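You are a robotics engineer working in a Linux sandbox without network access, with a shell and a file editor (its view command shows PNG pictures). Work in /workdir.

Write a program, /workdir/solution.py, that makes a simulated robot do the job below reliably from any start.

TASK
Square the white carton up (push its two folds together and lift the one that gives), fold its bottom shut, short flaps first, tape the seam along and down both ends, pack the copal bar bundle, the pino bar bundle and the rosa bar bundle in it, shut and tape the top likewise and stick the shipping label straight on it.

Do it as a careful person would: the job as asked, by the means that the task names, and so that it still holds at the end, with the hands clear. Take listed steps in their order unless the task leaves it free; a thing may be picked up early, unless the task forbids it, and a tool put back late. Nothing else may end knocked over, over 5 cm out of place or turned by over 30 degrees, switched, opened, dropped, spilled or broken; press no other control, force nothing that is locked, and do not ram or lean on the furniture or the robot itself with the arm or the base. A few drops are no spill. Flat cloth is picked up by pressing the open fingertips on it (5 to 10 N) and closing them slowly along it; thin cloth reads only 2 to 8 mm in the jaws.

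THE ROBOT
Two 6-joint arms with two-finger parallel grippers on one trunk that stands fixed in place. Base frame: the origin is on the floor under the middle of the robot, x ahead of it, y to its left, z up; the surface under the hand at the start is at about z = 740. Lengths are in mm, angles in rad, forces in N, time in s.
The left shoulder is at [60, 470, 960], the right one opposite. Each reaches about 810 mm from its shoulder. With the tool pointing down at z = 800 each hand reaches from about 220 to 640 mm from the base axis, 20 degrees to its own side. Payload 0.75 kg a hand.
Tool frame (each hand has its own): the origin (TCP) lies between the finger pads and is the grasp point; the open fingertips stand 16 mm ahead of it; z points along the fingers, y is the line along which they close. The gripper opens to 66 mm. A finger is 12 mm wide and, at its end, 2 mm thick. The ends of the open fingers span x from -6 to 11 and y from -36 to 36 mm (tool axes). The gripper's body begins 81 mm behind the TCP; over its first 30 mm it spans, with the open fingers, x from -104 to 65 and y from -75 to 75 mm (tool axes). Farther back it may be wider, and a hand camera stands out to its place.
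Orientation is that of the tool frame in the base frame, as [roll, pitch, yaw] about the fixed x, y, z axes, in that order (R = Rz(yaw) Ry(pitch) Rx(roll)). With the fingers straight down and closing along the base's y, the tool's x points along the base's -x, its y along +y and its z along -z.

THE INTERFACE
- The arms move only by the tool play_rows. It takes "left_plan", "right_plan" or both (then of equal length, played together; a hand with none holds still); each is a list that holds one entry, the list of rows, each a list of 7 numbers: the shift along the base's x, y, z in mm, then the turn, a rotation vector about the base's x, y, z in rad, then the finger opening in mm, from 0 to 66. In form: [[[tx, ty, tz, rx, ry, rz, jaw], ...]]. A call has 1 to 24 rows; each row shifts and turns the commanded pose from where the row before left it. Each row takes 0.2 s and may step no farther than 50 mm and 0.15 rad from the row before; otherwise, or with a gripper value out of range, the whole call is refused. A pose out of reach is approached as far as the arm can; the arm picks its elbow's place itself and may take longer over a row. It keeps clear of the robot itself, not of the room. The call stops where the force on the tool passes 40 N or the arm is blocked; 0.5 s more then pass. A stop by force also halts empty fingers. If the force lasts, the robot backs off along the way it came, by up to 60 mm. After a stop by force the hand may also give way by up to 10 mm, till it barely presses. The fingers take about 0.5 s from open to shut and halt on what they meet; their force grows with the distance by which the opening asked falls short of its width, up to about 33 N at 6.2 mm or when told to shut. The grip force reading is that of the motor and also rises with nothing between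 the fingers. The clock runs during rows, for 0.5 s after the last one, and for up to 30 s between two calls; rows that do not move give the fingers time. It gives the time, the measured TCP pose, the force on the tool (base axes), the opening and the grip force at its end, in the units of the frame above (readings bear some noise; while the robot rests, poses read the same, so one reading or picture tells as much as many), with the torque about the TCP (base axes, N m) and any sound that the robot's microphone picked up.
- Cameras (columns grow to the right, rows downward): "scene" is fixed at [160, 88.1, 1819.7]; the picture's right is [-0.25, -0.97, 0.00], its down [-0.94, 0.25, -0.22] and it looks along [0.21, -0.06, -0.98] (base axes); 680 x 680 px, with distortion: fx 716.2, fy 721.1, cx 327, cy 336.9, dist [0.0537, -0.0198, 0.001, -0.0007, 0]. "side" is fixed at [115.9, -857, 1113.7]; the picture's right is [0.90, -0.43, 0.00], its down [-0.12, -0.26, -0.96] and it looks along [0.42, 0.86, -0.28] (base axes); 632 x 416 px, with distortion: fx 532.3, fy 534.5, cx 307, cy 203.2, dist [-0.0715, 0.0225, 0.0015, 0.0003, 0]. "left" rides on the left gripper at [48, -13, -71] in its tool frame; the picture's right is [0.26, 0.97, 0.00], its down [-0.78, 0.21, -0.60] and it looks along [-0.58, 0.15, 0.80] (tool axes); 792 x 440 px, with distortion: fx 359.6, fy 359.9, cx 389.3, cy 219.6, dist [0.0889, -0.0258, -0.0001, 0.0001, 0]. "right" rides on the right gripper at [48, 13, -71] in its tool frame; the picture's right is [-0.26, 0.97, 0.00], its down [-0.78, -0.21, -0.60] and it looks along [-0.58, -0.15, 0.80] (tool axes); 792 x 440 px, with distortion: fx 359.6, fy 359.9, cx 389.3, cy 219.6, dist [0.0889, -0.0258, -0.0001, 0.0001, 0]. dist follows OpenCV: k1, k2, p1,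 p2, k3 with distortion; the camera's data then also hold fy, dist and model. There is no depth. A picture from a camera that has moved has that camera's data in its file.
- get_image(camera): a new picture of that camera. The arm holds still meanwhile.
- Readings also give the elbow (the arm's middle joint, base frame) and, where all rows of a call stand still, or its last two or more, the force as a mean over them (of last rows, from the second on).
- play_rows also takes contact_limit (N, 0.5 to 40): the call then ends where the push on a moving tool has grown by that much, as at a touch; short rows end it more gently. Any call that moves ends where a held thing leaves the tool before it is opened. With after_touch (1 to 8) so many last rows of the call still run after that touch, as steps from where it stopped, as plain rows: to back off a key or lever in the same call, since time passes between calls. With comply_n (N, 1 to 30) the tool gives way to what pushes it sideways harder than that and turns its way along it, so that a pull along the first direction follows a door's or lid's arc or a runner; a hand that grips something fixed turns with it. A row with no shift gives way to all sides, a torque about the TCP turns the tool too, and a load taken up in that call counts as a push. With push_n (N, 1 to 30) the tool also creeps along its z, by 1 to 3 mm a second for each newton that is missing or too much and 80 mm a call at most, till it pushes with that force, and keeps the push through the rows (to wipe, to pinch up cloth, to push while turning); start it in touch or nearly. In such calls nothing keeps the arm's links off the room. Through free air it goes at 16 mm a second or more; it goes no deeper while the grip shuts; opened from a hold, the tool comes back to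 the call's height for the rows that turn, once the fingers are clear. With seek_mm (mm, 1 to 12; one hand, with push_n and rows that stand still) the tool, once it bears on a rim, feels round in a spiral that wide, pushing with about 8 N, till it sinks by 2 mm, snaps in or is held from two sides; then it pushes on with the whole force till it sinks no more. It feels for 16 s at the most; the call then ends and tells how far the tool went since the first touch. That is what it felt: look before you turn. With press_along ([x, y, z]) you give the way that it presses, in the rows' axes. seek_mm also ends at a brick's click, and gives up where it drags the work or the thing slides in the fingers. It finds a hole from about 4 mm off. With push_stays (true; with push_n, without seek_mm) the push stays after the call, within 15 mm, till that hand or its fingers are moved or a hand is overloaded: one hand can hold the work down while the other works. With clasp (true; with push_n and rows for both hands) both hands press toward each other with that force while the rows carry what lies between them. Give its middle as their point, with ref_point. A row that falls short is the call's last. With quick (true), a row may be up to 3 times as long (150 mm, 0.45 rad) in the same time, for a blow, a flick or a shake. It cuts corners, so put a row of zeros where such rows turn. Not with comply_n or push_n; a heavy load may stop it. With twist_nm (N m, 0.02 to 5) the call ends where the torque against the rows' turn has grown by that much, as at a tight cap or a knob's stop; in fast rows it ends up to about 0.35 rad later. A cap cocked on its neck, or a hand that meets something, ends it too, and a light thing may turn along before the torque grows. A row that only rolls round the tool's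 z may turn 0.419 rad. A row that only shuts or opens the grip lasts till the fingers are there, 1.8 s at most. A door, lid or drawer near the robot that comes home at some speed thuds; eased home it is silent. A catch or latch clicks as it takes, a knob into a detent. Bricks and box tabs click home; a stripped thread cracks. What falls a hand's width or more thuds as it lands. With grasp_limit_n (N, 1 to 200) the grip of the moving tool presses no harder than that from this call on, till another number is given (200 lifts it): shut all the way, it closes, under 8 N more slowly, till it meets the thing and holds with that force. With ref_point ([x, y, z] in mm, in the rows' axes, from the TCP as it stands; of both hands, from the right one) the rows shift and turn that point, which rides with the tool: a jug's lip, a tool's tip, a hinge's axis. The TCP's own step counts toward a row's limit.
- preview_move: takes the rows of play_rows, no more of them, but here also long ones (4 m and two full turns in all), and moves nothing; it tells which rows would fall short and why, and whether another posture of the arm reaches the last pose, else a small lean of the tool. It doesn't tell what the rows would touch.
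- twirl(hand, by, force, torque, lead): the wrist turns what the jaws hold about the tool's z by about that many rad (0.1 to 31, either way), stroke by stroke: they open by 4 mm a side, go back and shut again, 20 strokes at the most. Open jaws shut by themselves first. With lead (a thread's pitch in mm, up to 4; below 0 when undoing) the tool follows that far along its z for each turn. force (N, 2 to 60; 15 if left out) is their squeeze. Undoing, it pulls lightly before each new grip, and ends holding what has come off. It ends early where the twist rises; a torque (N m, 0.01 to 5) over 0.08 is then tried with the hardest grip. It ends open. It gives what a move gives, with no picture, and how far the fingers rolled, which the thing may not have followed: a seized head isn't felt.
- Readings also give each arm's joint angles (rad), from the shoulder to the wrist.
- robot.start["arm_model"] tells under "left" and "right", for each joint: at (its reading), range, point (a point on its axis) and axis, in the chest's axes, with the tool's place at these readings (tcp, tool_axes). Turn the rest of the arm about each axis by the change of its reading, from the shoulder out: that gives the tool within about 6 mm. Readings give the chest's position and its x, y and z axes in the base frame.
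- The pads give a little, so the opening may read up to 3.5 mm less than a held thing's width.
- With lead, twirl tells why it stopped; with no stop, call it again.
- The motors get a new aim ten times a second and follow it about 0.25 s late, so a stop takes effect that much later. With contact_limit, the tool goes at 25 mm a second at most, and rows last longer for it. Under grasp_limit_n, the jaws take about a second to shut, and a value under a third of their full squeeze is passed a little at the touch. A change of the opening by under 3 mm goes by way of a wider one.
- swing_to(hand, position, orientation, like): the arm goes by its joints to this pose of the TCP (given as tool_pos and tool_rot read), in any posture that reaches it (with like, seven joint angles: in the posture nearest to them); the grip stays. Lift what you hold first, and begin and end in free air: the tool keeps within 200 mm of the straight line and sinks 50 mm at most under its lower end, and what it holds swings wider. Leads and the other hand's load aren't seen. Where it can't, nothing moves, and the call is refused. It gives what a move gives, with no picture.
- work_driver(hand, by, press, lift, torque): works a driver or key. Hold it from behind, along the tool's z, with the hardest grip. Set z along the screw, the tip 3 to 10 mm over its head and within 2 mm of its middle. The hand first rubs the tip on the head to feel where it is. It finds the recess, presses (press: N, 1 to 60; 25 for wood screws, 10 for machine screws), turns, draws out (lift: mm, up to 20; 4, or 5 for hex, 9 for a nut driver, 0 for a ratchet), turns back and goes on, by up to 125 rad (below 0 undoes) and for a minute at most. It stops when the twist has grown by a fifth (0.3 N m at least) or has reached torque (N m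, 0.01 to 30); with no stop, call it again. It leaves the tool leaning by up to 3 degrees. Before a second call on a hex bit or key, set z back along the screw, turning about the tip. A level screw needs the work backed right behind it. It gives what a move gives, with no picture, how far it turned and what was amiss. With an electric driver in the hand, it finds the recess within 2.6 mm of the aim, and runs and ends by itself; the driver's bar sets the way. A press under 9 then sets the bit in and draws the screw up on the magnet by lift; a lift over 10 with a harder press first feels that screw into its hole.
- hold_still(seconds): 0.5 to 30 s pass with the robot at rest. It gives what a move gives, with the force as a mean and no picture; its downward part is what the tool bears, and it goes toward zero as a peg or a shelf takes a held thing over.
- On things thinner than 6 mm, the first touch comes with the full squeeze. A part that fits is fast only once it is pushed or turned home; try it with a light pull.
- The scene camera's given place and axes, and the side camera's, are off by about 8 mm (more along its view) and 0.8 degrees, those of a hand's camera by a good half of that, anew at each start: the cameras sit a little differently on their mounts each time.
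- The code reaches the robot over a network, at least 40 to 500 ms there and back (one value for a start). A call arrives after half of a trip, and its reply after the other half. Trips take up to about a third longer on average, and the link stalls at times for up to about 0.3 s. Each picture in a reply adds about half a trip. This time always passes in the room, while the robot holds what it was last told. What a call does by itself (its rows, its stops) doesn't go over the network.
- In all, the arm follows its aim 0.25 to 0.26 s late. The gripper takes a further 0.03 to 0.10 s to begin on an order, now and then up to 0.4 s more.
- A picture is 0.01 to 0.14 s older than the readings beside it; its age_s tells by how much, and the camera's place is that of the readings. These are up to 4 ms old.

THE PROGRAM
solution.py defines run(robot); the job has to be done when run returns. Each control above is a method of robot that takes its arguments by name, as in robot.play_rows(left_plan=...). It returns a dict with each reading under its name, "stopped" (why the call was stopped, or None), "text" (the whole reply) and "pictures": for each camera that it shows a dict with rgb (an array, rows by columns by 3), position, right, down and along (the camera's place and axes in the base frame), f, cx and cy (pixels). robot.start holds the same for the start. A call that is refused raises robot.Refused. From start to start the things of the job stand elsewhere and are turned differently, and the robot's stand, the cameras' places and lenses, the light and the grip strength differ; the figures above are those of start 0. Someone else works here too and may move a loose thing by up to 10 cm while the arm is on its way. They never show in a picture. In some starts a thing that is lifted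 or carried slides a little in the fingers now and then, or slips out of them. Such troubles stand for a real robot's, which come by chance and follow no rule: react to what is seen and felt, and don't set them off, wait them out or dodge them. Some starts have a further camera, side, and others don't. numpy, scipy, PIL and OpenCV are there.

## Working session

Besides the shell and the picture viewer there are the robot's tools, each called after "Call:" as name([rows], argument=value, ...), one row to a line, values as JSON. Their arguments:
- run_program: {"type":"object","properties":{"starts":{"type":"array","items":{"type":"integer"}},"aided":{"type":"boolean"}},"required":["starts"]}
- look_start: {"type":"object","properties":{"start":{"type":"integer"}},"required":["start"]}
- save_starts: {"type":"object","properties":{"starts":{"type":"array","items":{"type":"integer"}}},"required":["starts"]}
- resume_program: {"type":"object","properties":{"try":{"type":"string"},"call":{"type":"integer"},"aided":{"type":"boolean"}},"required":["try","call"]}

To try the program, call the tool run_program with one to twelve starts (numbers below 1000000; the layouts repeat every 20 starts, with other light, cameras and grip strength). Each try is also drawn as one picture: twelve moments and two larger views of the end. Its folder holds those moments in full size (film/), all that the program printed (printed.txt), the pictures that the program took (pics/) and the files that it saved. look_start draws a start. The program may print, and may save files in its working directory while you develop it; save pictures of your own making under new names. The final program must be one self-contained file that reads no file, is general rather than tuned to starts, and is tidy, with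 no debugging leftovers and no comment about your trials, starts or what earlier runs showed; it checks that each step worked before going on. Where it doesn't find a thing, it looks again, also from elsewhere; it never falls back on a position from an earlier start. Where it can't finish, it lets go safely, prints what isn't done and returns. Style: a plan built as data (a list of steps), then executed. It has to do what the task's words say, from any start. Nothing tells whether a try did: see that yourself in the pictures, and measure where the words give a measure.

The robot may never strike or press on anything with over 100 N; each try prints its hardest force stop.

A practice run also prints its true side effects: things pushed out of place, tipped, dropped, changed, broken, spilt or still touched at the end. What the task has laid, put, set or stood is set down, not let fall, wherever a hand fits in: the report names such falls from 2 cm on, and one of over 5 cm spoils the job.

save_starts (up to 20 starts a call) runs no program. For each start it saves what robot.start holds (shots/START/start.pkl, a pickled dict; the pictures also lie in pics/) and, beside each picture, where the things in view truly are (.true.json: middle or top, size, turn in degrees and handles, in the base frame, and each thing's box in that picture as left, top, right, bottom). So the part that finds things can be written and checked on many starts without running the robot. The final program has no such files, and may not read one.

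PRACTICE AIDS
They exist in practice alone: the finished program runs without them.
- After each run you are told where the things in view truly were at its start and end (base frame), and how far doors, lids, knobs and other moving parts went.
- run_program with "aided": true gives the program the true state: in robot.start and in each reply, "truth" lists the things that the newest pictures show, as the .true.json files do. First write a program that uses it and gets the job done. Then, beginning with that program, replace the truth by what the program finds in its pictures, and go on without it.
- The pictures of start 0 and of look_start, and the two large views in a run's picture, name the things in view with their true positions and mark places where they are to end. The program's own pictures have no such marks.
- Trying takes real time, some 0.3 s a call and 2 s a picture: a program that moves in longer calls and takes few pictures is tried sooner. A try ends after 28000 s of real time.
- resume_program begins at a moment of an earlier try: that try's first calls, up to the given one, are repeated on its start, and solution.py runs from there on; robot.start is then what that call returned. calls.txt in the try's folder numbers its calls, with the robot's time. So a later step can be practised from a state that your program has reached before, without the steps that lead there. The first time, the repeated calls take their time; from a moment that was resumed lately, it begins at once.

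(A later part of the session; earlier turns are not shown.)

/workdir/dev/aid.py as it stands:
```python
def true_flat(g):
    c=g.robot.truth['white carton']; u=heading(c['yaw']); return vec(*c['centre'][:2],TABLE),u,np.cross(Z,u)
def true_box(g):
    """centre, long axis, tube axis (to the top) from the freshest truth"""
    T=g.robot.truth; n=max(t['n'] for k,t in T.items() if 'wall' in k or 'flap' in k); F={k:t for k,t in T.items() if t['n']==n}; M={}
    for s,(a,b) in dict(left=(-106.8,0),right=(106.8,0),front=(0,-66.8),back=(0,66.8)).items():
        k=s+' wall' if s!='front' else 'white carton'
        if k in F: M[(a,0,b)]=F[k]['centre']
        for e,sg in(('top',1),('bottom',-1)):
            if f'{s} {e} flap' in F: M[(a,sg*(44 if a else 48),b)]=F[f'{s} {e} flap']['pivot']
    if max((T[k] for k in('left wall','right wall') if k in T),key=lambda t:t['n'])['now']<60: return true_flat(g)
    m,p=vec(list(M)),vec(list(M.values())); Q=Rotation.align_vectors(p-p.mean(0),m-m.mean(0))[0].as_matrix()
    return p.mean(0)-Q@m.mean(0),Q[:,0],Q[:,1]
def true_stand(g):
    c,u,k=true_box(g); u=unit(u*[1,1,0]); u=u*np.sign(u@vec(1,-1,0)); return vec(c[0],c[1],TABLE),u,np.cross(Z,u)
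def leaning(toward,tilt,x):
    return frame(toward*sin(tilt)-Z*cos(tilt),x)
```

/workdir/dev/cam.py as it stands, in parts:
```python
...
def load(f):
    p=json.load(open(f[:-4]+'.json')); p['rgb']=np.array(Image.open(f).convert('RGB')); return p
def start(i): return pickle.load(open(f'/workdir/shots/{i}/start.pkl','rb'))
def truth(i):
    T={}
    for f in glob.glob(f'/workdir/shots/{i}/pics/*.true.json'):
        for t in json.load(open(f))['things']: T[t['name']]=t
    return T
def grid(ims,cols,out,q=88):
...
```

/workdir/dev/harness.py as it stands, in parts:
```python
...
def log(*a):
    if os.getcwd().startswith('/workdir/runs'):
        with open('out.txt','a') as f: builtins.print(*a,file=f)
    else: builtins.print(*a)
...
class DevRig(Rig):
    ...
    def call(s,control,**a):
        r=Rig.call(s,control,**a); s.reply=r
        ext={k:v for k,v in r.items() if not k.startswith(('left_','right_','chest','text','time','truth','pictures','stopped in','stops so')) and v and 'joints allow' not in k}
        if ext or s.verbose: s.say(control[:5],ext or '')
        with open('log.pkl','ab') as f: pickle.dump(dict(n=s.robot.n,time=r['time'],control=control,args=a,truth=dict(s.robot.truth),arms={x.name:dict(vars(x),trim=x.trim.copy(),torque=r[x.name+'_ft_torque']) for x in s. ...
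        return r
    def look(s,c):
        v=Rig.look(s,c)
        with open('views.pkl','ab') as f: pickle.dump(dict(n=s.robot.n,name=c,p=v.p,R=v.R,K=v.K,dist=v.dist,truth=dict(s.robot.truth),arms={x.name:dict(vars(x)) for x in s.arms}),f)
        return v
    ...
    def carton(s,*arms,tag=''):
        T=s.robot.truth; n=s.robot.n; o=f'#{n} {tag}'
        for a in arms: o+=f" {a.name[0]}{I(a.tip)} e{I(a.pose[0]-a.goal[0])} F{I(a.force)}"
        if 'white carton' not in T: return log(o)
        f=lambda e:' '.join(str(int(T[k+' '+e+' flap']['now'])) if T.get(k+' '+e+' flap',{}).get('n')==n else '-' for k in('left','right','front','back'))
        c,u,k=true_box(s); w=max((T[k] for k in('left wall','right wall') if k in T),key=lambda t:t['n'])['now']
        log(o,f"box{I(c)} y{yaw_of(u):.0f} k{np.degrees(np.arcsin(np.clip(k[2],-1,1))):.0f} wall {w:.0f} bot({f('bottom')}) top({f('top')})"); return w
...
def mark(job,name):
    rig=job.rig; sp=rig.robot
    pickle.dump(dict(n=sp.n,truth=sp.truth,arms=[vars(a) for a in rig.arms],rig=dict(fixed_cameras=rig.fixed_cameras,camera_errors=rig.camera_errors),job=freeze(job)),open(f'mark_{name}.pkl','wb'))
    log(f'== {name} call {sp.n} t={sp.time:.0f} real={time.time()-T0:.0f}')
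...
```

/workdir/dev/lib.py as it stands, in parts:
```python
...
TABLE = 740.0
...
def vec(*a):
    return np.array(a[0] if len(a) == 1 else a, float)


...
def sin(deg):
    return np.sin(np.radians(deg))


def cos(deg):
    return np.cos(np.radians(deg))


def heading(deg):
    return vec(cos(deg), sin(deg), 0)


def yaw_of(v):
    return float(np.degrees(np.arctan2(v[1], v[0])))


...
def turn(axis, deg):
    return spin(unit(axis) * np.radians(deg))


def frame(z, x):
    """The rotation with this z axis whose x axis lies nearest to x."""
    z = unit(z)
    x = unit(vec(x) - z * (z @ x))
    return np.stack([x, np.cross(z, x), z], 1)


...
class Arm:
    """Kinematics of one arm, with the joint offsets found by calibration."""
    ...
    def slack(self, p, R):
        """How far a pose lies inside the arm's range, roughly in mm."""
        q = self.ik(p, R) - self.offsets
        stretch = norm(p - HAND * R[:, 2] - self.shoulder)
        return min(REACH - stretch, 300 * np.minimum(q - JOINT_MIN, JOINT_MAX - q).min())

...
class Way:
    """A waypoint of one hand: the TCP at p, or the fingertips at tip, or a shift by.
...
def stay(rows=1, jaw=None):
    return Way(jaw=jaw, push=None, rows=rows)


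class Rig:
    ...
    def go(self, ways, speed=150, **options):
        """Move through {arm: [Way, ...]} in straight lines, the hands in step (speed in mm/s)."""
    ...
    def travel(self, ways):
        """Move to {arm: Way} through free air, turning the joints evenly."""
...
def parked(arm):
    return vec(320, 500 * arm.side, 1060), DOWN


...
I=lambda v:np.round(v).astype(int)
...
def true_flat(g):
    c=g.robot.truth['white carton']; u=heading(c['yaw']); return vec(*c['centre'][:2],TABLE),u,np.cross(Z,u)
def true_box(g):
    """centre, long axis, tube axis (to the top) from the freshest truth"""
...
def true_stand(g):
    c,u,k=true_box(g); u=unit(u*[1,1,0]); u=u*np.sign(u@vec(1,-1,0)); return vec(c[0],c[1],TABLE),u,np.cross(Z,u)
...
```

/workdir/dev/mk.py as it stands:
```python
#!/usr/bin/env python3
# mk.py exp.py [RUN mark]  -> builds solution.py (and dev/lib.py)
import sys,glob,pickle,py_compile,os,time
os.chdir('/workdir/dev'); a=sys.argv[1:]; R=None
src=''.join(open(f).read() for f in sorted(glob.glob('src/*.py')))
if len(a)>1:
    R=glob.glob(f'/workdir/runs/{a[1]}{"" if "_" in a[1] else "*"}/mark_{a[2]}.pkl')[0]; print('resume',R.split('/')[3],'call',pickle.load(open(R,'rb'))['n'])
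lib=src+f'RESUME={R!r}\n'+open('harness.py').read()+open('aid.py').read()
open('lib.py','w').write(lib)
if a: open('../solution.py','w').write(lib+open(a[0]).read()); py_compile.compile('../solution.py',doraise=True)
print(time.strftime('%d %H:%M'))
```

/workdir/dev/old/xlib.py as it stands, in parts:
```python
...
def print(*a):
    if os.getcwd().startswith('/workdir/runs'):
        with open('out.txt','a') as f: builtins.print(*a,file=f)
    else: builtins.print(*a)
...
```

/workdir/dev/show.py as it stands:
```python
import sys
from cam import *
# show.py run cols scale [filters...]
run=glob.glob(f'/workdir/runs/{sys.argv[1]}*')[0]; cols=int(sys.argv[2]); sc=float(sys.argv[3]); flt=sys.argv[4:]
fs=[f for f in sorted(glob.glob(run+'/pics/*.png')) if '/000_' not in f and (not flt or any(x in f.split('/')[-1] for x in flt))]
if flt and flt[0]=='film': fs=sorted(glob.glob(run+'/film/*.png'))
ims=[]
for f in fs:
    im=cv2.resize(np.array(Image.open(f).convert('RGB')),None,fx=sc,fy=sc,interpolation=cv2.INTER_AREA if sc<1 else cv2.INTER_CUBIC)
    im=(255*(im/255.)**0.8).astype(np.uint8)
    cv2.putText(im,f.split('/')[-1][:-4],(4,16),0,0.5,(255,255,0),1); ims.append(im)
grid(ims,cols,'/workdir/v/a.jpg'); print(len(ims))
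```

View /workdir/v/a.jpg

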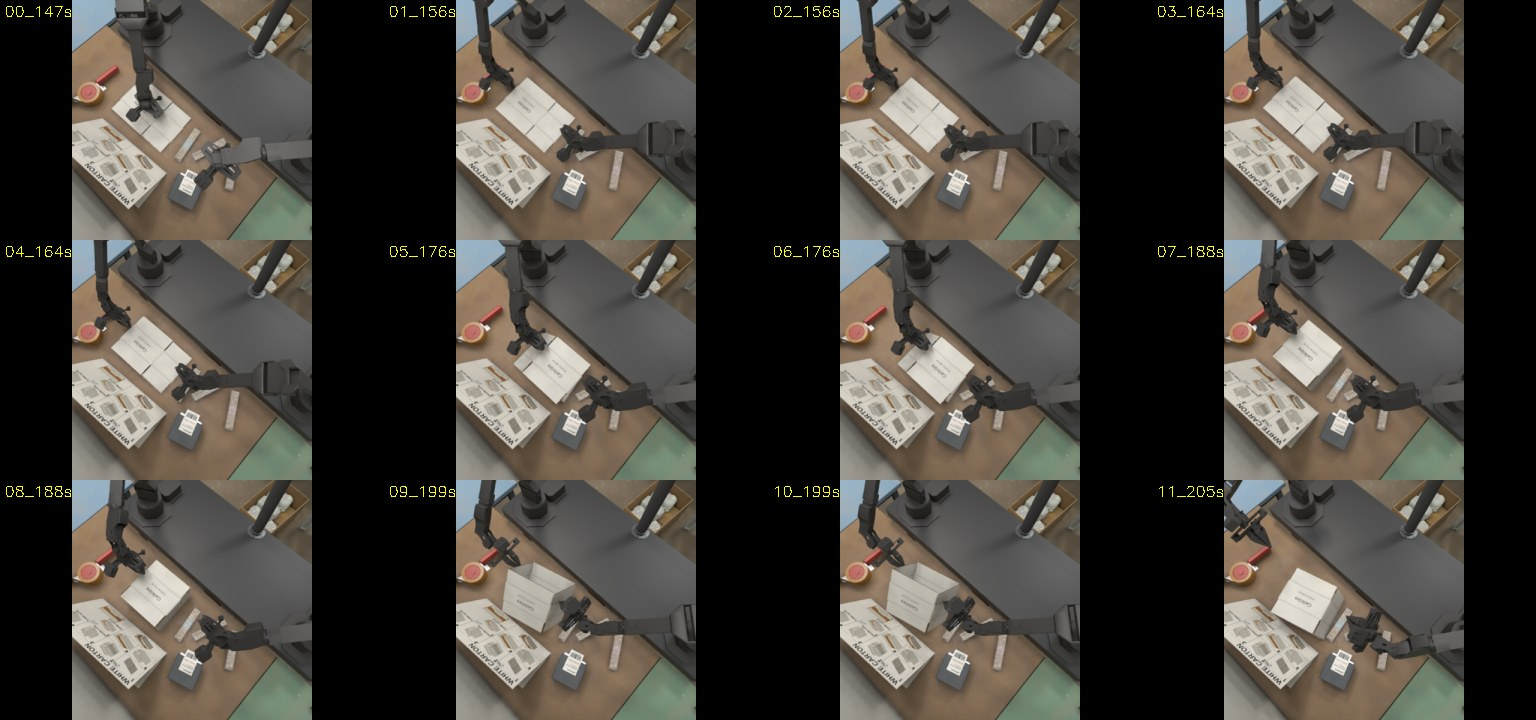

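```bash
cd /workdir/dev; ./mk.py >/dev/null; cat > /tmp/t.py <<'E'
import sys; sys.path.insert(0,'/workdir/dev')
from lib import *
L,R=Arm('left',1),Arm('right',-1)
def path(arm,c0,y0,c1,dy,phi):
    out=[]
    for t in np.linspace(0,1,11):
        a=90*t; u=heading(y0+dy*t); B=turn(u,-a)@frame(Z,u); c=c0+(c1-c0)*t+Z*(68.6*cos(a)+113*sin(a))
        Q=B@frame(vec(0,sin(phi),-cos(phi)),-Y); tip=c+B@vec(-arm.side*106.8,-86,-12)
        out.append(arm.slack(tip-16*Q[:,2],Q))
    return I(out)
for c0,y0 in((vec(359,-129,740),-88),(vec(440,-90,740),-104),(vec(400,-170,740),-75),(vec(400,0,740),-90)):
  for phi in(35,45):
    print(c0,phi)
    for arm,y1 in((L,-22),(R,-202),(R,y0),(L,y0)): print('  ',arm.name,y1,path(arm,c0,y0,vec(370,-170,740),y1-y0,phi))
E
python3 /tmp/t.py
```

```text
[ 359. -129.  740.] 35
   left -22 [ 91  60  30   6 -10 -18 -18  -8  10  35  64]
   right -202 [136 180 232 238 217 210 215 232 174 102  42]
   right -88 [136 132 171 229 242 209 176 146  98  50   3]
   left -88 [  91   79   61   40   17   -7  -31  -54  -76  -97 -117]
[ 359. -129.  740.] 45
   left -22 [ 94  62  31   4 -17 -29 -32 -25  -9  14  44]
   right -202 [106 201 248 236 209 195 195 208 210 136  42]
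   right -88 [106 151 156 194 248 233 200 168 138  96  49]
   left -88 [  94   86   71   52   30    6  -18  -41  -64  -86 -106]
[440. -90. 740.] 35
   left -22 [145 106  67  32   5 -12 -17 -10   7  33  64]
   right -202 [197 209 184 167 160 165 181 209 166  95  42]
   right -104 [197 199 221 215 199 182 166 151 133  96  63]
   left -104 [ 145  118   86   51   14  -22  -56  -88 -118 -145 -169]
[440. -90. 740.] 45
   left -22 [153 124  81  42   9 -13 -24 -23 -10  13  44]
   right -202 [199 211 182 160 147 147 158 182 207 133  42]
   right -104 [199 215 218 231 216 200 183 167 153 135 101]
   left -104 [ 153  141  112   77   41    4  -32  -66  -98 -127 -154]
[ 400. -170.  740.] 35
   left -22 [-13 -22 -37 -48 -53 -51 -41 -23   1  31  64]
   right -202 [ 53 102 188 251 233 218 219 235 193 114  42]
   right -75 [ 53  50 135 219 226 187 150 117  64  10 -43]
   left -75 [-13  -4  -8 -15 -24 -33 -42 -51 -58 -66 -73]
[ 400. -170.  740.] 45
   left -22 [-39 -25 -43 -56 -64 -65 -58 -43 -20   9  44]
   right -202 [ 27 116 184 248 234 211 204 212 220 143  42]
   right -75 [ 27  45  76 158 237 217 178 142 110  64  11]
   left -75 [-39  -4  -7 -12 -20 -28 -37 -45 -53 -60 -67]
[400.   0. 740.] 35
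   left -22 [183 166 122  83  52  31  20  19  28  44  64]
   right -202 [183 186 162 147 142 149 169 200 169  97  42]
   right -90 [183 187 207 194 177 158 139 121  95  51  11]
   left -90 [ 183  183  148  111   72   35   -1  -34  -66  -96 -123]
[400.   0. 740.] 45
   left -22 [202 174 128  85  50  24   8   4   9  23  44]
   right -202 [202 192 164 142 131 132 147 173 210 134  42]
   right -90 [202 193 199 215 199 181 161 142 124  97  56]
   left -90 [ 202  196  164  128   90   53   16  -19  -52  -83 -112]
```

```bash
cd /workdir/dev; cat > e28.py <<'E'
def experiment(job,g,L,R):
    o,u,v=true_flat(g); y0=yaw_of(u); c1=vec(370,-170,TABLE); phi=38
    def at(t,back=0,lift=0,**k):
        a=90*t; u=heading(y0+(-202-y0)*t); B=turn(u,-a)@frame(Z,u); c=o+(c1-o)*t+Z*(68.6*cos(a)+113*sin(a)+lift)
        Q=B@frame(vec(0,sin(phi),-cos(phi)),-Y); return Way(tip=c+B@vec(106.8,-84,-12)-back*Q[:,2],R=Q,**k)
    w=at(0,75,jaw=36)
    g.travel({L:Way(*parked(L)),R:Way(tip=w.tip+Z*70,R=w.R,jaw=36)})
    g.go({R:[w,at(0),stay()]},speed=90); g.carton(R); g.look('right')
    g.go({R:[stay(1,jaw=0)]}); g.carton(R); log(R.width)
    for ts in ((.1,.2,.3),(.4,.5,.6),(.7,.8,.9,1)):
        g.go({R:[at(t,lift=1) for t in ts]},speed=150); g.carton(R)
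    g.go({R:[stay(1,jaw=30),at(1,70),Way(by=Z*50)]}); g.look('scene'); g.carton(); assert true_box(g)[2][2]<-0.9; mark(job,'stand')
    o,u,v=true_stand(g); log(o,u)
    for d in (u,-u):
        H=o+d*106.8+Z*157; Q=frame(-Z,-u); F=lambda s,h:Way(tip=H-d*s+Z*h,R=Q,jaw=0)
        g.travel({R:F(-20,115)}); g.go({R:[F(-16,55)]})
        g.go({R:[F(8,38),F(30,18),F(38,3),stay()]},speed=60); g.carton(R)
        if d is u:
            g.go({R:[F(38,70),stay()]},speed=60); g.carton(R)
            g.go({R:[F(5,70),F(5,45),F(30,18),F(38,3),stay()]},speed=60); g.carton(R)
        g.go({R:[F(30,-10),stay()]},speed=45); g.carton(R)
        g.go({R:[F(26,-17),stay()]},speed=45); g.carton(R)
        if d is u: g.call('hold_still',seconds=8)
        g.go({R:[F(34,3),F(34,115)]},speed=90); g.carton(R)
    g.call('hold_still',seconds=10); g.look('scene'); g.carton(); mark(job,'short')
E
./mk.py e28.py 026 square
```

```text
resume 026_start4 call 112
22 23:47
```

Call:
resume_program(try="026_start4", call=112, aided=true)

```text
start 4: the program ran to its end; ended at 195 s after 2 calls; force stops 0; side effects: none; picture: runs/028_start4/film.png
truly, at the start (base frame, mm): white carton middle [377.0, -93.0, 742.0], turned -88.0 degrees; copal bar bundle middle [352.0, 61.0, 753.0], turned -81.0 degrees; white carton inside top [335.0, -95.0, 808.0], turned -88.0 degrees; pino bar bundle middle [299.0, 151.0, 753.0], turned -110.0 degrees; rosa bar bundle middle [296.0, 290.0, 753.0], turned 119.0 degrees; shipping label middle [471.0, 183.0, 815.0], turned -72.0 degrees; label feeder middle [507.0, 195.0, 777.0], turned -72.0 degrees; white carton left bottom flap middle [298.0, -56.0, 748.0], turned to 0.0 degrees (shut 90.0, open 0.0); white carton front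 bottom flap middle [296.0, -96.0, 742.0], turned to 0.0 degrees (shut 90.0, open 0.0); white carton left wall middle [376.0, -53.0, 748.0], turned to 2.0 degrees (shut 90.0, open 0.0); white carton left top flap middle [453.0, -50.0, 748.0], turned to 0.0 degrees (shut 90.0, open 0.0); white carton back bottom flap middle [302.0, -226.0, 750.0], turned to 0.0 degrees (shut 90.0, open 0.0); white carton front top flap middle [459.0, -90.0, 742.0], turned to 0.0 degrees (shut 90.0, open 0.0); white carton back wall middle [383.0, -223.0, 750.0], turned to 178.0 degrees (shut 90.0, open 0.0); white carton right bottom flap middle [307.0, -266.0, 744.0], turned to -0.0 degrees (shut 90.0, open 0.0); white carton right wall middle [384.0, -263.0, 744.0], turned to 2.0 degrees (shut 90.0, open 0.0)
truly, at the end (base frame, mm): white carton middle [359.0, -131.0, 742.0], turned -88.0 degrees; copal bar bundle middle [352.0, 61.0, 753.0], turned -81.0 degrees; white carton inside top [317.0, -133.0, 808.0], turned -88.0 degrees; pino bar bundle middle [299.0, 151.0, 753.0], turned -110.0 degrees; rosa bar bundle middle [296.0, 290.0, 753.0], turned 119.0 degrees; shipping label middle [471.0, 183.0, 815.0], turned -72.0 degrees; white carton right bottom flap middle [286.0, -239.0, 809.0], turned to -0.0 degrees (shut 90.0, open 0.0); white carton right wall middle [363.0, -236.0, 809.0], turned to 91.4 degrees (shut 90.0, open 0.0); white carton back bottom flap middle [277.0, -131.0, 875.0], turned to 0.0 degrees (shut 90.0, open 0.0); white carton front bottom flap middle [278.0, -134.0, 742.0], turned to 0.1 degrees (shut 90.0, open 0.0); white carton back wall middle [359.0, -128.0, 875.0], turned to 88.6 degrees (shut 90.0, open 0.0); white carton right top flap middle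 [441.0, -233.0, 809.0], turned to -0.0 degrees (shut 90.0, open 0.0); white carton left bottom flap middle [277.0, -26.0, 809.0], turned to 0.0 degrees (shut 90.0, open 0.0); white carton back top flap middle [440.0, -124.0, 875.0], turned to 0.0 degrees (shut 90.0, open 0.0); white carton front top flap middle [440.0, -128.0, 742.0], turned to 0.0 degrees (shut 90.0, open 0.0); white carton left wall middle [354.0, -22.0, 809.0], turned to 91.4 degrees (shut 90.0, open 0.0)
truly, parts that move: white carton left bottom flap turns from 90 (shut) to 0 (open) degrees: 0 at the start, 0 to 0 on the way, 0 at the end; white carton front bottom flap turns from 90 (shut) to 0 (open) degrees: 0 at the start, 0 to 0.1 on the way, 0.1 at the end; white carton left wall turns from 90 (shut) to 0 (open) degrees: 2 at the start, 2 to 91.6 on the way, 91.4 at the end; white carton left top flap turns from 90 (shut) to 0 (open) degrees: 0 at the start, 0 to 0 on the way, 0 at the end; white carton back bottom flap turns from 90 (shut) to 0 (open) degrees: 0 at the start, 0 to 0 on the way, 0 at the end; white carton front top flap turns from 90 (shut) to 0 (open) degrees: 0 at the start, 0 to 0 on the way, 0 at the end; white carton back wall turns from 90 (shut) to 0 (open) degrees: 178 at the start, 88.4 to 178 on the way, 88.6 at the end; white carton right bottom flap turns from 90 (shut) to 0 (open) degrees: -0 at the start, -0 to -0 on the way, -0 at the end
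```

```bash
cd /workdir/dev; ./o 028; python3 show.py 028 3 0.7
```

```text
23:48
--- 028_start4
#114 195s | l [322 503 1046] e[2 3 2] r[0 0 0] F[0 0 0] w0 | r [277 -239 799] e[-2 2 3] r[0 0 0] F[-2 -3 3] w36 {'right hand out of reach,approached as far as the arm can': "row 9 (row 9: the arm would meet the robot's b
EXC Trouble('a move was cut short (out of reach)') ["experiment:g.go({R:[w,at(0),stay()]},speed=90); g.carton(R); g.look('right')"]
#114 195s FAIL | l [322 503 1046] e[0 0 0] r[0 0 0] F[0 0 0] w0 | r [277 -239 799] e[0 0 0] r[0 0 0] F[-2 -3 3] w36
#114 box[359 -129 809] y-88 k-0 wall 91 bot(0 0 0 0) top(- 0 0 0)Traceback (most recent call last):
  File "/workdir/dev/show.py", line 12, in <module>
    grid(ims,cols,'/workdir/v/a.jpg'); print(len(ims))
    ~~~~^^^^^^^^^^^^^^^^^^^^^^^^^^^^^
  File "/workdir/dev/cam.py", line 35, in grid
    h=max(i.shape[0] for i in ims); w=max(i.shape[1] for i in ims)
ValueError: max() iterable argument is empty
```

View /workdir/v/a.jpg

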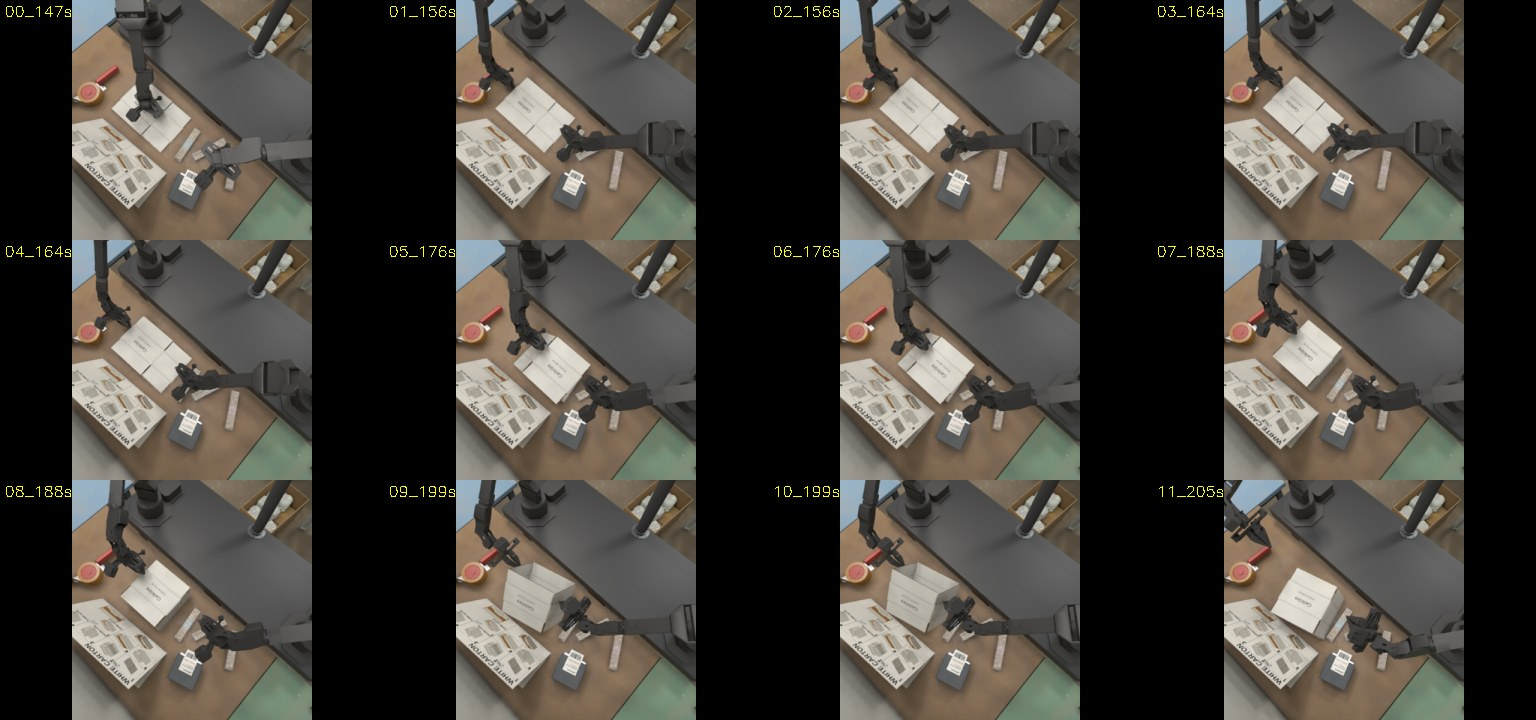

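```bash
cd /workdir/dev; sed -i 's/phi=38/phi=35/; s/106.8,-84,-12/106.8,-86,-4/' e28.py; ./mk.py e28.py 026 square
```

```text
resume 026_start4 call 112
22 23:48
```

Call:
resume_program(try="026_start4", call=112, aided=true)

```text
start 4: the program ran to its end; ended at 257 s after 26 calls; force stops 0; side effects: none; picture: runs/029_start4/film.png
truly, at the start (base frame, mm): white carton middle [377.0, -93.0, 742.0], turned -88.0 degrees; copal bar bundle middle [352.0, 61.0, 753.0], turned -81.0 degrees; white carton inside top [335.0, -95.0, 808.0], turned -88.0 degrees; pino bar bundle middle [299.0, 151.0, 753.0], turned -110.0 degrees; rosa bar bundle middle [296.0, 290.0, 753.0], turned 119.0 degrees; shipping label middle [471.0, 183.0, 815.0], turned -72.0 degrees; label feeder middle [507.0, 195.0, 777.0], turned -72.0 degrees; white carton left bottom flap middle [298.0, -56.0, 748.0], turned to 0.0 degrees (shut 90.0, open 0.0); white carton front bottom flap middle [296.0, -96.0, 742.0], turned to 0.0 degrees (shut 90.0, open 0.0); white carton left wall middle [376.0, -53.0, 748.0], turned to 2.0 degrees (shut 90.0, open 0.0); white carton left top flap middle [453.0, -50.0, 748.0], turned to 0.0 degrees (shut 90.0, open 0.0); white carton back bottom flap middle [302.0, -226.0, 750.0], turned to 0.0 degrees (shut 90.0, open 0.0); white carton front top flap middle [459.0, -90.0, 742.0], turned to 0.0 degrees (shut 90.0, open 0.0); white carton back wall middle [383.0, -223.0, 750.0], turned to 178.0 degrees (shut 90.0, open 0.0); white carton right bottom flap middle [307.0, -266.0, 744.0], turned to -0.0 degrees (shut 90.0, open 0.0); white carton right wall middle [384.0, -263.0, 744.0], turned to 2.0 degrees (shut 90.0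, open 0.0)
truly, at the end (base frame, mm): white carton middle [419.0, -121.0, 854.0], turned 170.0 degrees; copal bar bundle middle [352.0, 61.0, 753.0], turned -81.0 degrees; white carton inside top [407.0, -186.0, 896.0], turned 170.0 degrees; pino bar bundle middle [299.0, 151.0, 753.0], turned -110.0 degrees; rosa bar bundle middle [296.0, 290.0, 753.0], turned 119.0 degrees; shipping label middle [471.0, 183.0, 815.0], turned -72.0 degrees; white carton right bottom flap middle [300.0, -168.0, 931.0], turned to 2.5 degrees (shut 90.0, open 0.0); white carton back bottom flap middle [390.0, -252.0, 935.0], turned to -1.4 degrees (shut 90.0, open 0.0); white carton front bottom flap middle [419.0, -121.0, 935.0], turned to 0.1 degrees (shut 90.0, open 0.0); white carton right wall middle [299.0, -168.0, 854.0], turned to 87.2 degrees (shut 90.0, open 0.0); white carton back wall middle [390.0, -251.0, 854.0], turned to 92.8 degrees (shut 90.0, open 0.0); white carton left bottom flap middle [478.0, -197.0, 907.0], turned to 75.4 degrees (shut 90.0, open 0.0); white carton right top flap middle [299.0, -168.0, 777.0], turned to 0.0 degrees (shut 90.0, open 0.0); white carton left wall middle [510.0, -204.0, 854.0], turned to 87.2 degrees (shut 90.0, open 0.0); white carton back top flap middle [390.0, -252.0, 773.0], turned to -1.3 degrees (shut 90.0, open 0.0); white carton front top flap middle [418.0, -121.0, 773.0], turned to 1.5 degrees (shut 90.0, open 0.0)
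truly, parts that move: white carton left bottom flap turns from 90 (shut) to 0 (open) degrees: 0 at the start, 0 to 126.9 on the way, 75.4 at the end; white carton front bottom flap turns from 90 (shut) to 0 (open) degrees: 0 at the start, 0 to 0.1 on the way, 0.1 at the end; white carton left wall turns from 90 (shut) to 0 (open) degrees: 2 at the start, 2 to 91.6 on the way, 87.2 at the end; white carton left top flap turns from 90 (shut) to 0 (open) degrees: 0 at the start, 0 to 0 on the way, -0 at the end; white carton back bottom flap turns from 90 (shut) to 0 (open) degrees: 0 at the start, -1.9 to 0 on the way, -1.4 at the end; white carton front top flap turns from 90 (shut) to 0 (open) degrees: 0 at the start, 0 to 7.9 on the way, 1.5 at the end; white carton back wall turns from 90 (shut) to 0 (open) degrees: 178 at the start, 88.4 to 178 on the way, 92.8 at the end; white carton right bottom flap turns from 90 (shut) to 0 (open) degrees: -0 at the start, -0.8 to 3.1 on the way, 2.5 at the end
```

```bash
cd /workdir/dev; ./o 029; python3 show.py 029 3 0.7
```

```text
23:51
--- 029_start4
#114 r[277 -239 804] e[0 1 -1] F[-2 -2 1] box[360 -129 809] y-87 k-0 wall 91 bot(0 0 0 0) top(- 0 0 0)
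#116 r[277 -239 803] e[1 2 -1] F[-1 -2 2] box[361 -128 809] y-87 k-0 wall 90 bot(0 0 0 0) top(- 0 0 0)
2.3
#117 r[238 -190 888] e[-1 1 0] F[0 0 -1] box[361 -145 850] y-120 k-26 wall 89 bot(0 0 0 0) top(- 0 1 0)
#118 r[247 -147 942] e[1 1 2] F[3 2 3] box[361 -157 867] y-155 k-53 wall 88 bot(0 0 0 -1) top(- 0 7 0)
#119 r[274 -122 952] e[2 4 12] F[0 0 16] box[365 -162 854] y160 k-90 wall 88 bot(0 0 0 -1) top(- 0 1 -4)
#121 box[352 -178 854] y167 k-90 wall 87 bot(0 0 0 -1) top(- 0 1 0)
== stand call 121 t=205 real=41
[352. -177.7 740. ] [1. -0.2 0. ]
#124 r[420 -191 912] e[1 2 12] F[2 2 4] box[364 -180 854] y166 k-90 wall 87 bot(79 0 0 -1) top(0 - 1 0)
#125 r[420 -193 969] e[1 1 2] F[0 0 -2] box[350 -177 854] y167 k-90 wall 87 bot(40 0 0 -1) top(0 - 1 0)
#126 r[422 -194 908] e[3 0 8] F[5 2 5] box[328 -171 854] y167 k-90 wall 87 bot(73 0 0 -1) top(0 - 1 0)
#127 r[430 -194 896] e[3 1 9] F[-4 -3 8] box[335 -172 859] y167 k-87 wall 87 bot(103 0 0 -1) top(0 - 2 0)
#128 r[435 -195 889] e[4 1 9] F[-4 -3 8] box[338 -172 861] y167 k-86 wall 87 bot(124 0 0 -1) top(0 - 2 0)
#130 r[423 -194 1015] e[0 0 3] F[0 0 -2] box[335 -171 854] y167 k-90 wall 87 bot(75 0 0 -1) top(0 - 1 0)
#133 r[286 -162 900] e[1 0 0] F[-1 1 2] box[404 -186 854] y169 k-90 wall 87 bot(75 3 0 -1) top(- 0 1 -1)
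#134 r[278 -159 887] e[1 1 0] F[0 1 2] box[404 -186 854] y169 k-90 wall 87 bot(75 2 0 -1) top(- 0 1 -1)
#135 r[275 -159 880] e[1 0 0] F[1 0 1] box[404 -186 854] y169 k-90 wall 87 bot(75 2 0 -1) top(- 0 1 -1)
#136 r[282 -162 1013] e[1 -1 1] F[1 0 -2] box[404 -186 854] y169 k-90 wall 87 bot(75 2 0 -1) top(- 0 1 -1)
#138 box[404 -186 854] y169 k-90 wall 87 bot(75 2 0 -1) top(- 0 1 -1)
== short call 138 t=256 real=114
3
```

```bash
cd /workdir/dev; ls ../v; for r in ../runs/0{03,04,05,06,07,08,09,10,11,12,13,16,17,18}*; do echo $r $(ls $r/pics 2>/dev/null| grep png | grep -v 000_ | tr '\n' ' '); done; ls old
```

```text
a.jpg
b.jpg
scenes0.jpg
scenes1.jpg
scenes2.jpg
../runs/003_start2 009_left.png 010_right.png 011_side.png 018_left.png 019_right.png 020_side.png 025_right.png 026_side.png 032_right.png 033_side.png 038_right.png 039_side.png 046_side.png 047_scene.png
../runs/003_start4 009_left.png 010_right.png 011_side.png 018_left.png 019_right.png 020_side.png 025_right.png 026_side.png 031_right.png 032_side.png 037_right.png 039_side.png 046_side.png 047_scene.png
../runs/004_start4 002_right.png 006_right.png 008_right.png 012_right.png 013_side.png 019_right.png 020_side.png 021_left.png
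../runs/005_start4 022_left.png 024_left.png 030_left.png 031_side.png 038_left.png 039_side.png 042_left.png 043_side.png 045_left.png 046_side.png
../runs/006_start4 023_left.png 032_left.png 033_side.png 036_left.png 037_side.png 039_left.png 040_side.png 043_left.png 045_left.png 047_side.png
../runs/007_start4 023_left.png 027_left.png 031_side.png 035_side.png 037_left.png 040_left.png 042_left.png 043_side.png
../runs/008_start2 002_left.png 005_left.png 006_right.png 008_left.png 011_left.png 017_left.png 018_right.png 019_side.png 026_left.png 027_right.png 033_left.png 034_right.png 035_side.png
../runs/009_start2
../runs/010_start2 009_left.png 010_right.png 016_side.png
../runs/011_start17 008_left.png 014_left.png 015_side.png
../runs/012_start2 008_right.png 020_right.png 021_side.png
../runs/013_start2 009_right.png 015_right.png 022_side.png
../runs/016_start2 014_side.png
../runs/017_start2 022_side.png 031_side.png 032_scene.png
../runs/018_start2 034_scene.png 041_side.png 044_scene.png 053_right.png 054_side.png
ba.py
ba2.py
e1.py
e10.py
e11.py
e12.py
e13.py
e14.py
e2.py
e3.py
e4.py
e5.py
e6.py
e7.py
e8.py
e9.py
mk.sh
t1.py
t2.py
t3.py
t4.py
t5.py
t6.py
t7.py
t8.py
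xlib.py
```

```bash
cd /workdir/dev; python3 show.py 003_start4 2 1 009_left 010_right 019_right 025_right 031_right 037_right
```

```text
6
```

View /workdir/v/a.jpg

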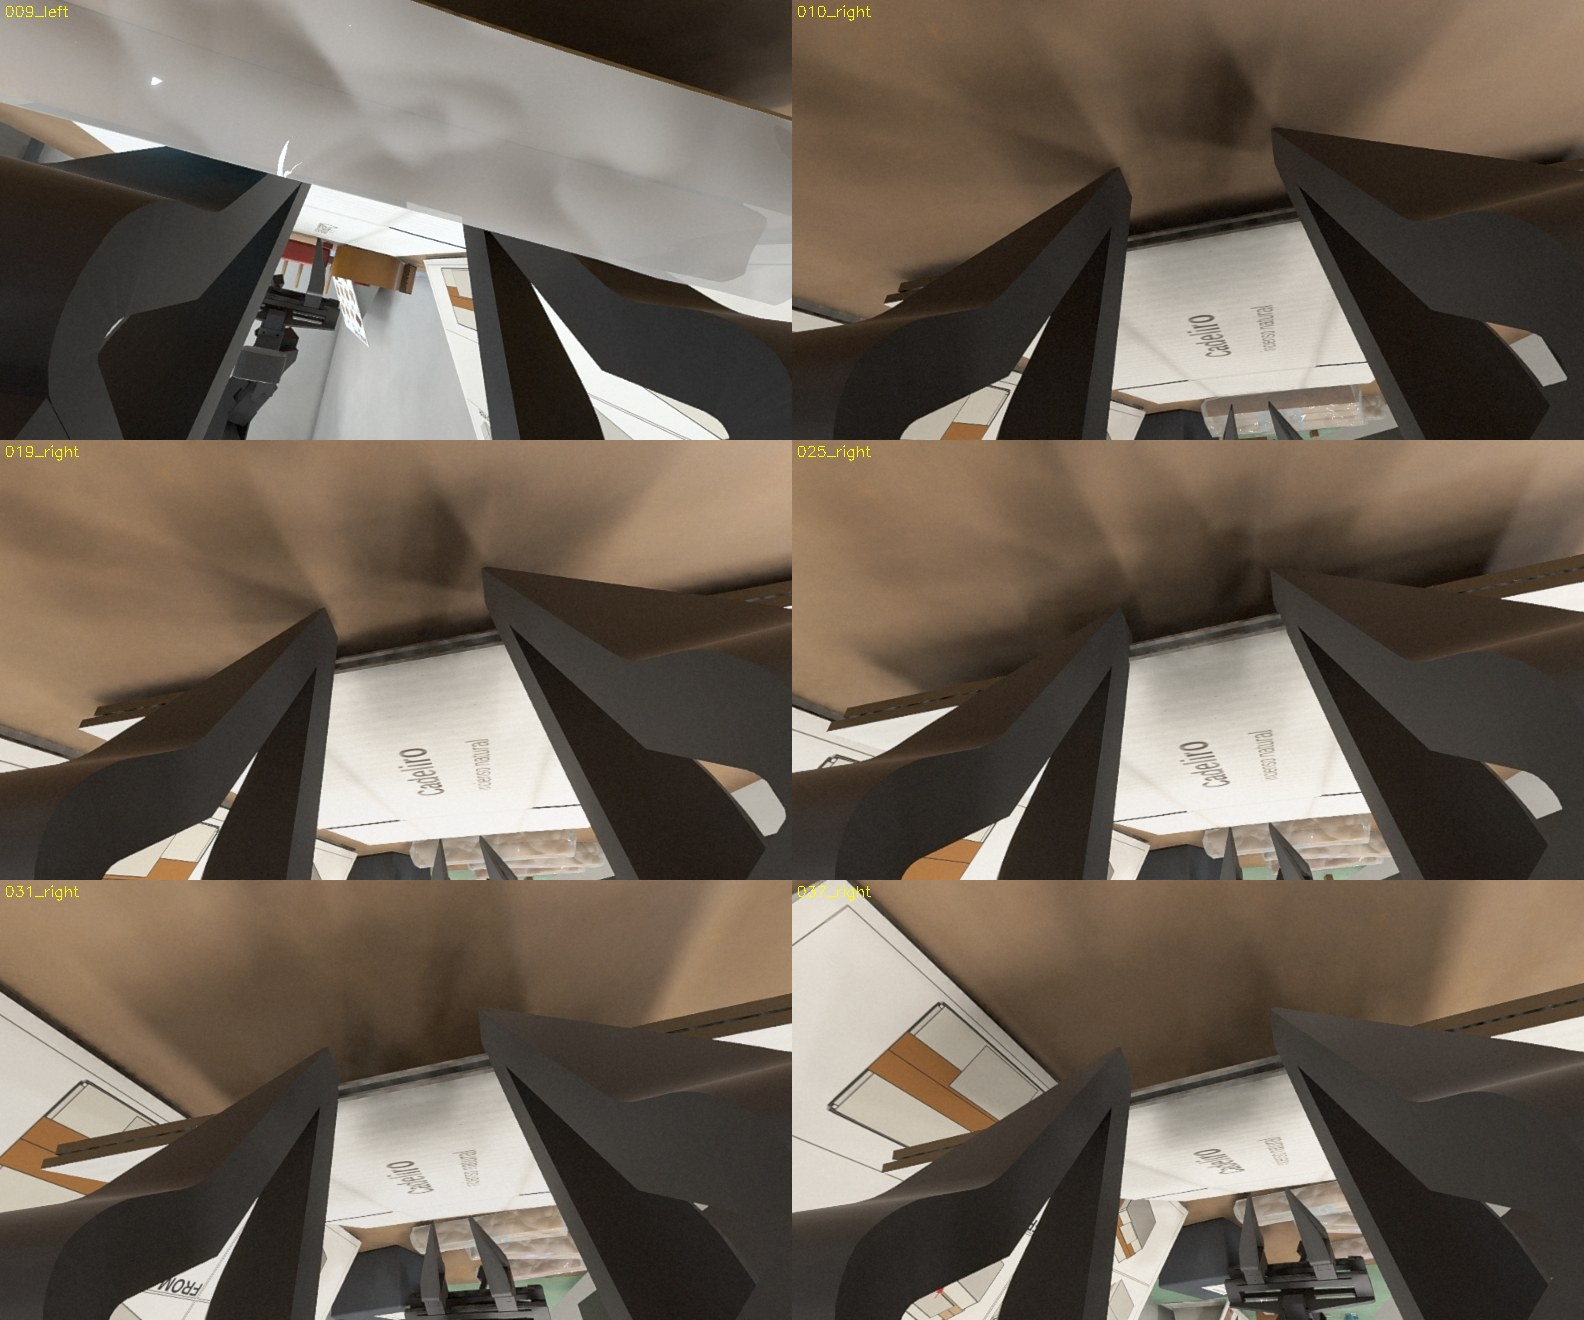

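```bash
cd /workdir/dev; cat > /tmp/t.py <<'E'
import sys; sys.path.insert(0,'/workdir/dev')
from cam import *
import os,re
ims=[]
for f in sorted(glob.glob('/workdir/runs/0*/pics/*.png')):
    if '/000_' in f or 'scene' in f: continue
    st=int(re.search(r'start(\d+)',f).group(1)); 
    if not os.path.exists(f[:-4]+'.json'): continue
    p=json.load(open(f[:-4]+'.json')); im=np.array(Image.open(f).convert('RGB')).astype(int)
    red=((im[...,0]>2.2*im[...,1])&(im[...,0]>70)).sum()
    if red>1500: ims.append((red,f))
for r,f in sorted(ims)[::-1][:16]: print(r,f)
E
python3 /tmp/t.py; python3 -c "
import cam
for i in range(20):
    t=cam.truth(i); print(i,[ (t[k]['centre'][:2],t[k]['yaw'],t[k].get('handles')) for k in t if 'gun' in k], t['white carton']['centre'][:2],t['white carton']['yaw'], t['label feeder']['centre'][:2])"
```

```text
41980 /workdir/runs/004_start4/pics/006_right.png
35092 /workdir/runs/004_start4/pics/012_right.png
32668 /workdir/runs/004_start4/pics/008_right.png
28267 /workdir/runs/002_start0/pics/013_right.png
14408 /workdir/runs/002_start0/pics/011_right.png
13919 /workdir/runs/002_start0/pics/015_right.png
12249 /workdir/runs/020_start4/pics/037_right.png
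12090 /workdir/runs/020_start11/pics/037_right.png
9792 /workdir/runs/004_start4/pics/002_right.png
8907 /workdir/runs/002_start0/pics/023_right.png
7327 /workdir/runs/003_start2/pics/011_side.png
7321 /workdir/runs/003_start2/pics/020_side.png
7302 /workdir/runs/003_start2/pics/026_side.png
7298 /workdir/runs/013_start2/pics/022_side.png
7285 /workdir/runs/019_start2/pics/088_side.png
7280 /workdir/runs/008_start2/pics/019_side.pngTraceback (most recent call last):
  File "<string>", line 4, in <module>
    t=cam.truth(i); print(i,[ (t[k]['centre'][:2],t[k]['yaw'],t[k].get('handles')) for k in t if 'gun' in k], t['white carton']['centre'][:2],t['white carton']['yaw'], t['label feeder']['centre'][:2])
                                                                                                                                                                        ~^^^^^^^^^^^^^^^^
KeyError: 'label feeder'
```

```bash
cd /workdir/dev; python3 -c "
from cam import *
fs=['002_start0/pics/013_right','002_start0/pics/011_right','002_start0/pics/015_right','004_start4/pics/002_right','020_start4/pics/037_right','003_start2/pics/011_side']
grid([(255*(np.array(Image.open('/workdir/runs/'+f+'.png').convert('RGB'))/255.)**.7).astype(np.uint8) for f in fs],2,'/workdir/v/a.jpg')
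for i in range(20):
    t=truth(i); print(i,[ (t[k]['yaw'],t[k].get('handles')) for k in t if 'gun' in k], t['white carton']['centre'][:2],t['white carton']['yaw'], t['shipping label']['centre'][:2],t['shipping label']['yaw'])
"; ls ../runs/002_start0/pics | grep png
```

```text
0 [] [482.0, -105.0] -108.0 [501.0, 130.0] -88.0
1 [] [391.0, -101.0] -114.0 [544.0, 186.0] -104.0
2 [] [399.0, -104.0] -87.0 [472.0, 112.0] -87.0
3 [] [261.0, -123.0] -86.0 [474.0, 120.0] -52.0
4 [] [377.0, -93.0] -88.0 [471.0, 183.0] -72.0
5 [] [458.0, -217.0] -88.0 [627.0, 58.0] -96.0
6 [] [298.0, -111.0] -95.0 [487.0, 179.0] -78.0
7 [] [430.0, -221.0] -87.0 [536.0, 111.0] -81.0
8 [] [410.0, -164.0] -118.0 [614.0, 134.0] -105.0
9 [] [371.0, -207.0] -60.0 [537.0, 45.0] -89.0
10 [] [293.0, -84.0] -73.0 [500.0, 154.0] -77.0
11 [] [455.0, -188.0] -84.0 [514.0, 32.0] -95.0
12 [] [446.0, -233.0] -80.0 [516.0, -31.0] -79.0
13 [] [449.0, -223.0] -85.0 [510.0, 10.0] -88.0
14 [] [423.0, -187.0] -127.0 [532.0, 54.0] -94.0
15 [] [321.0, -147.0] -102.0 [531.0, 178.0] -116.0
16 [] [384.0, -191.0] -100.0 [544.0, 97.0] -106.0
17 [] [350.0, -34.0] -86.0 [549.0, 239.0] -108.0
18 [] [342.0, -158.0] -108.0 [513.0, 184.0] -94.0
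19 [] [356.0, -160.0] -124.0 [489.0, 104.0] -75.0
000_left.png
000_right.png
000_scene.png
000_side.png
004_right.png
008_right.png
011_right.png
013_right.png
015_right.png
018_right.png
021_right.png
023_right.png
029_right.png
032_left.png
037_left.png
038_scene.png
```

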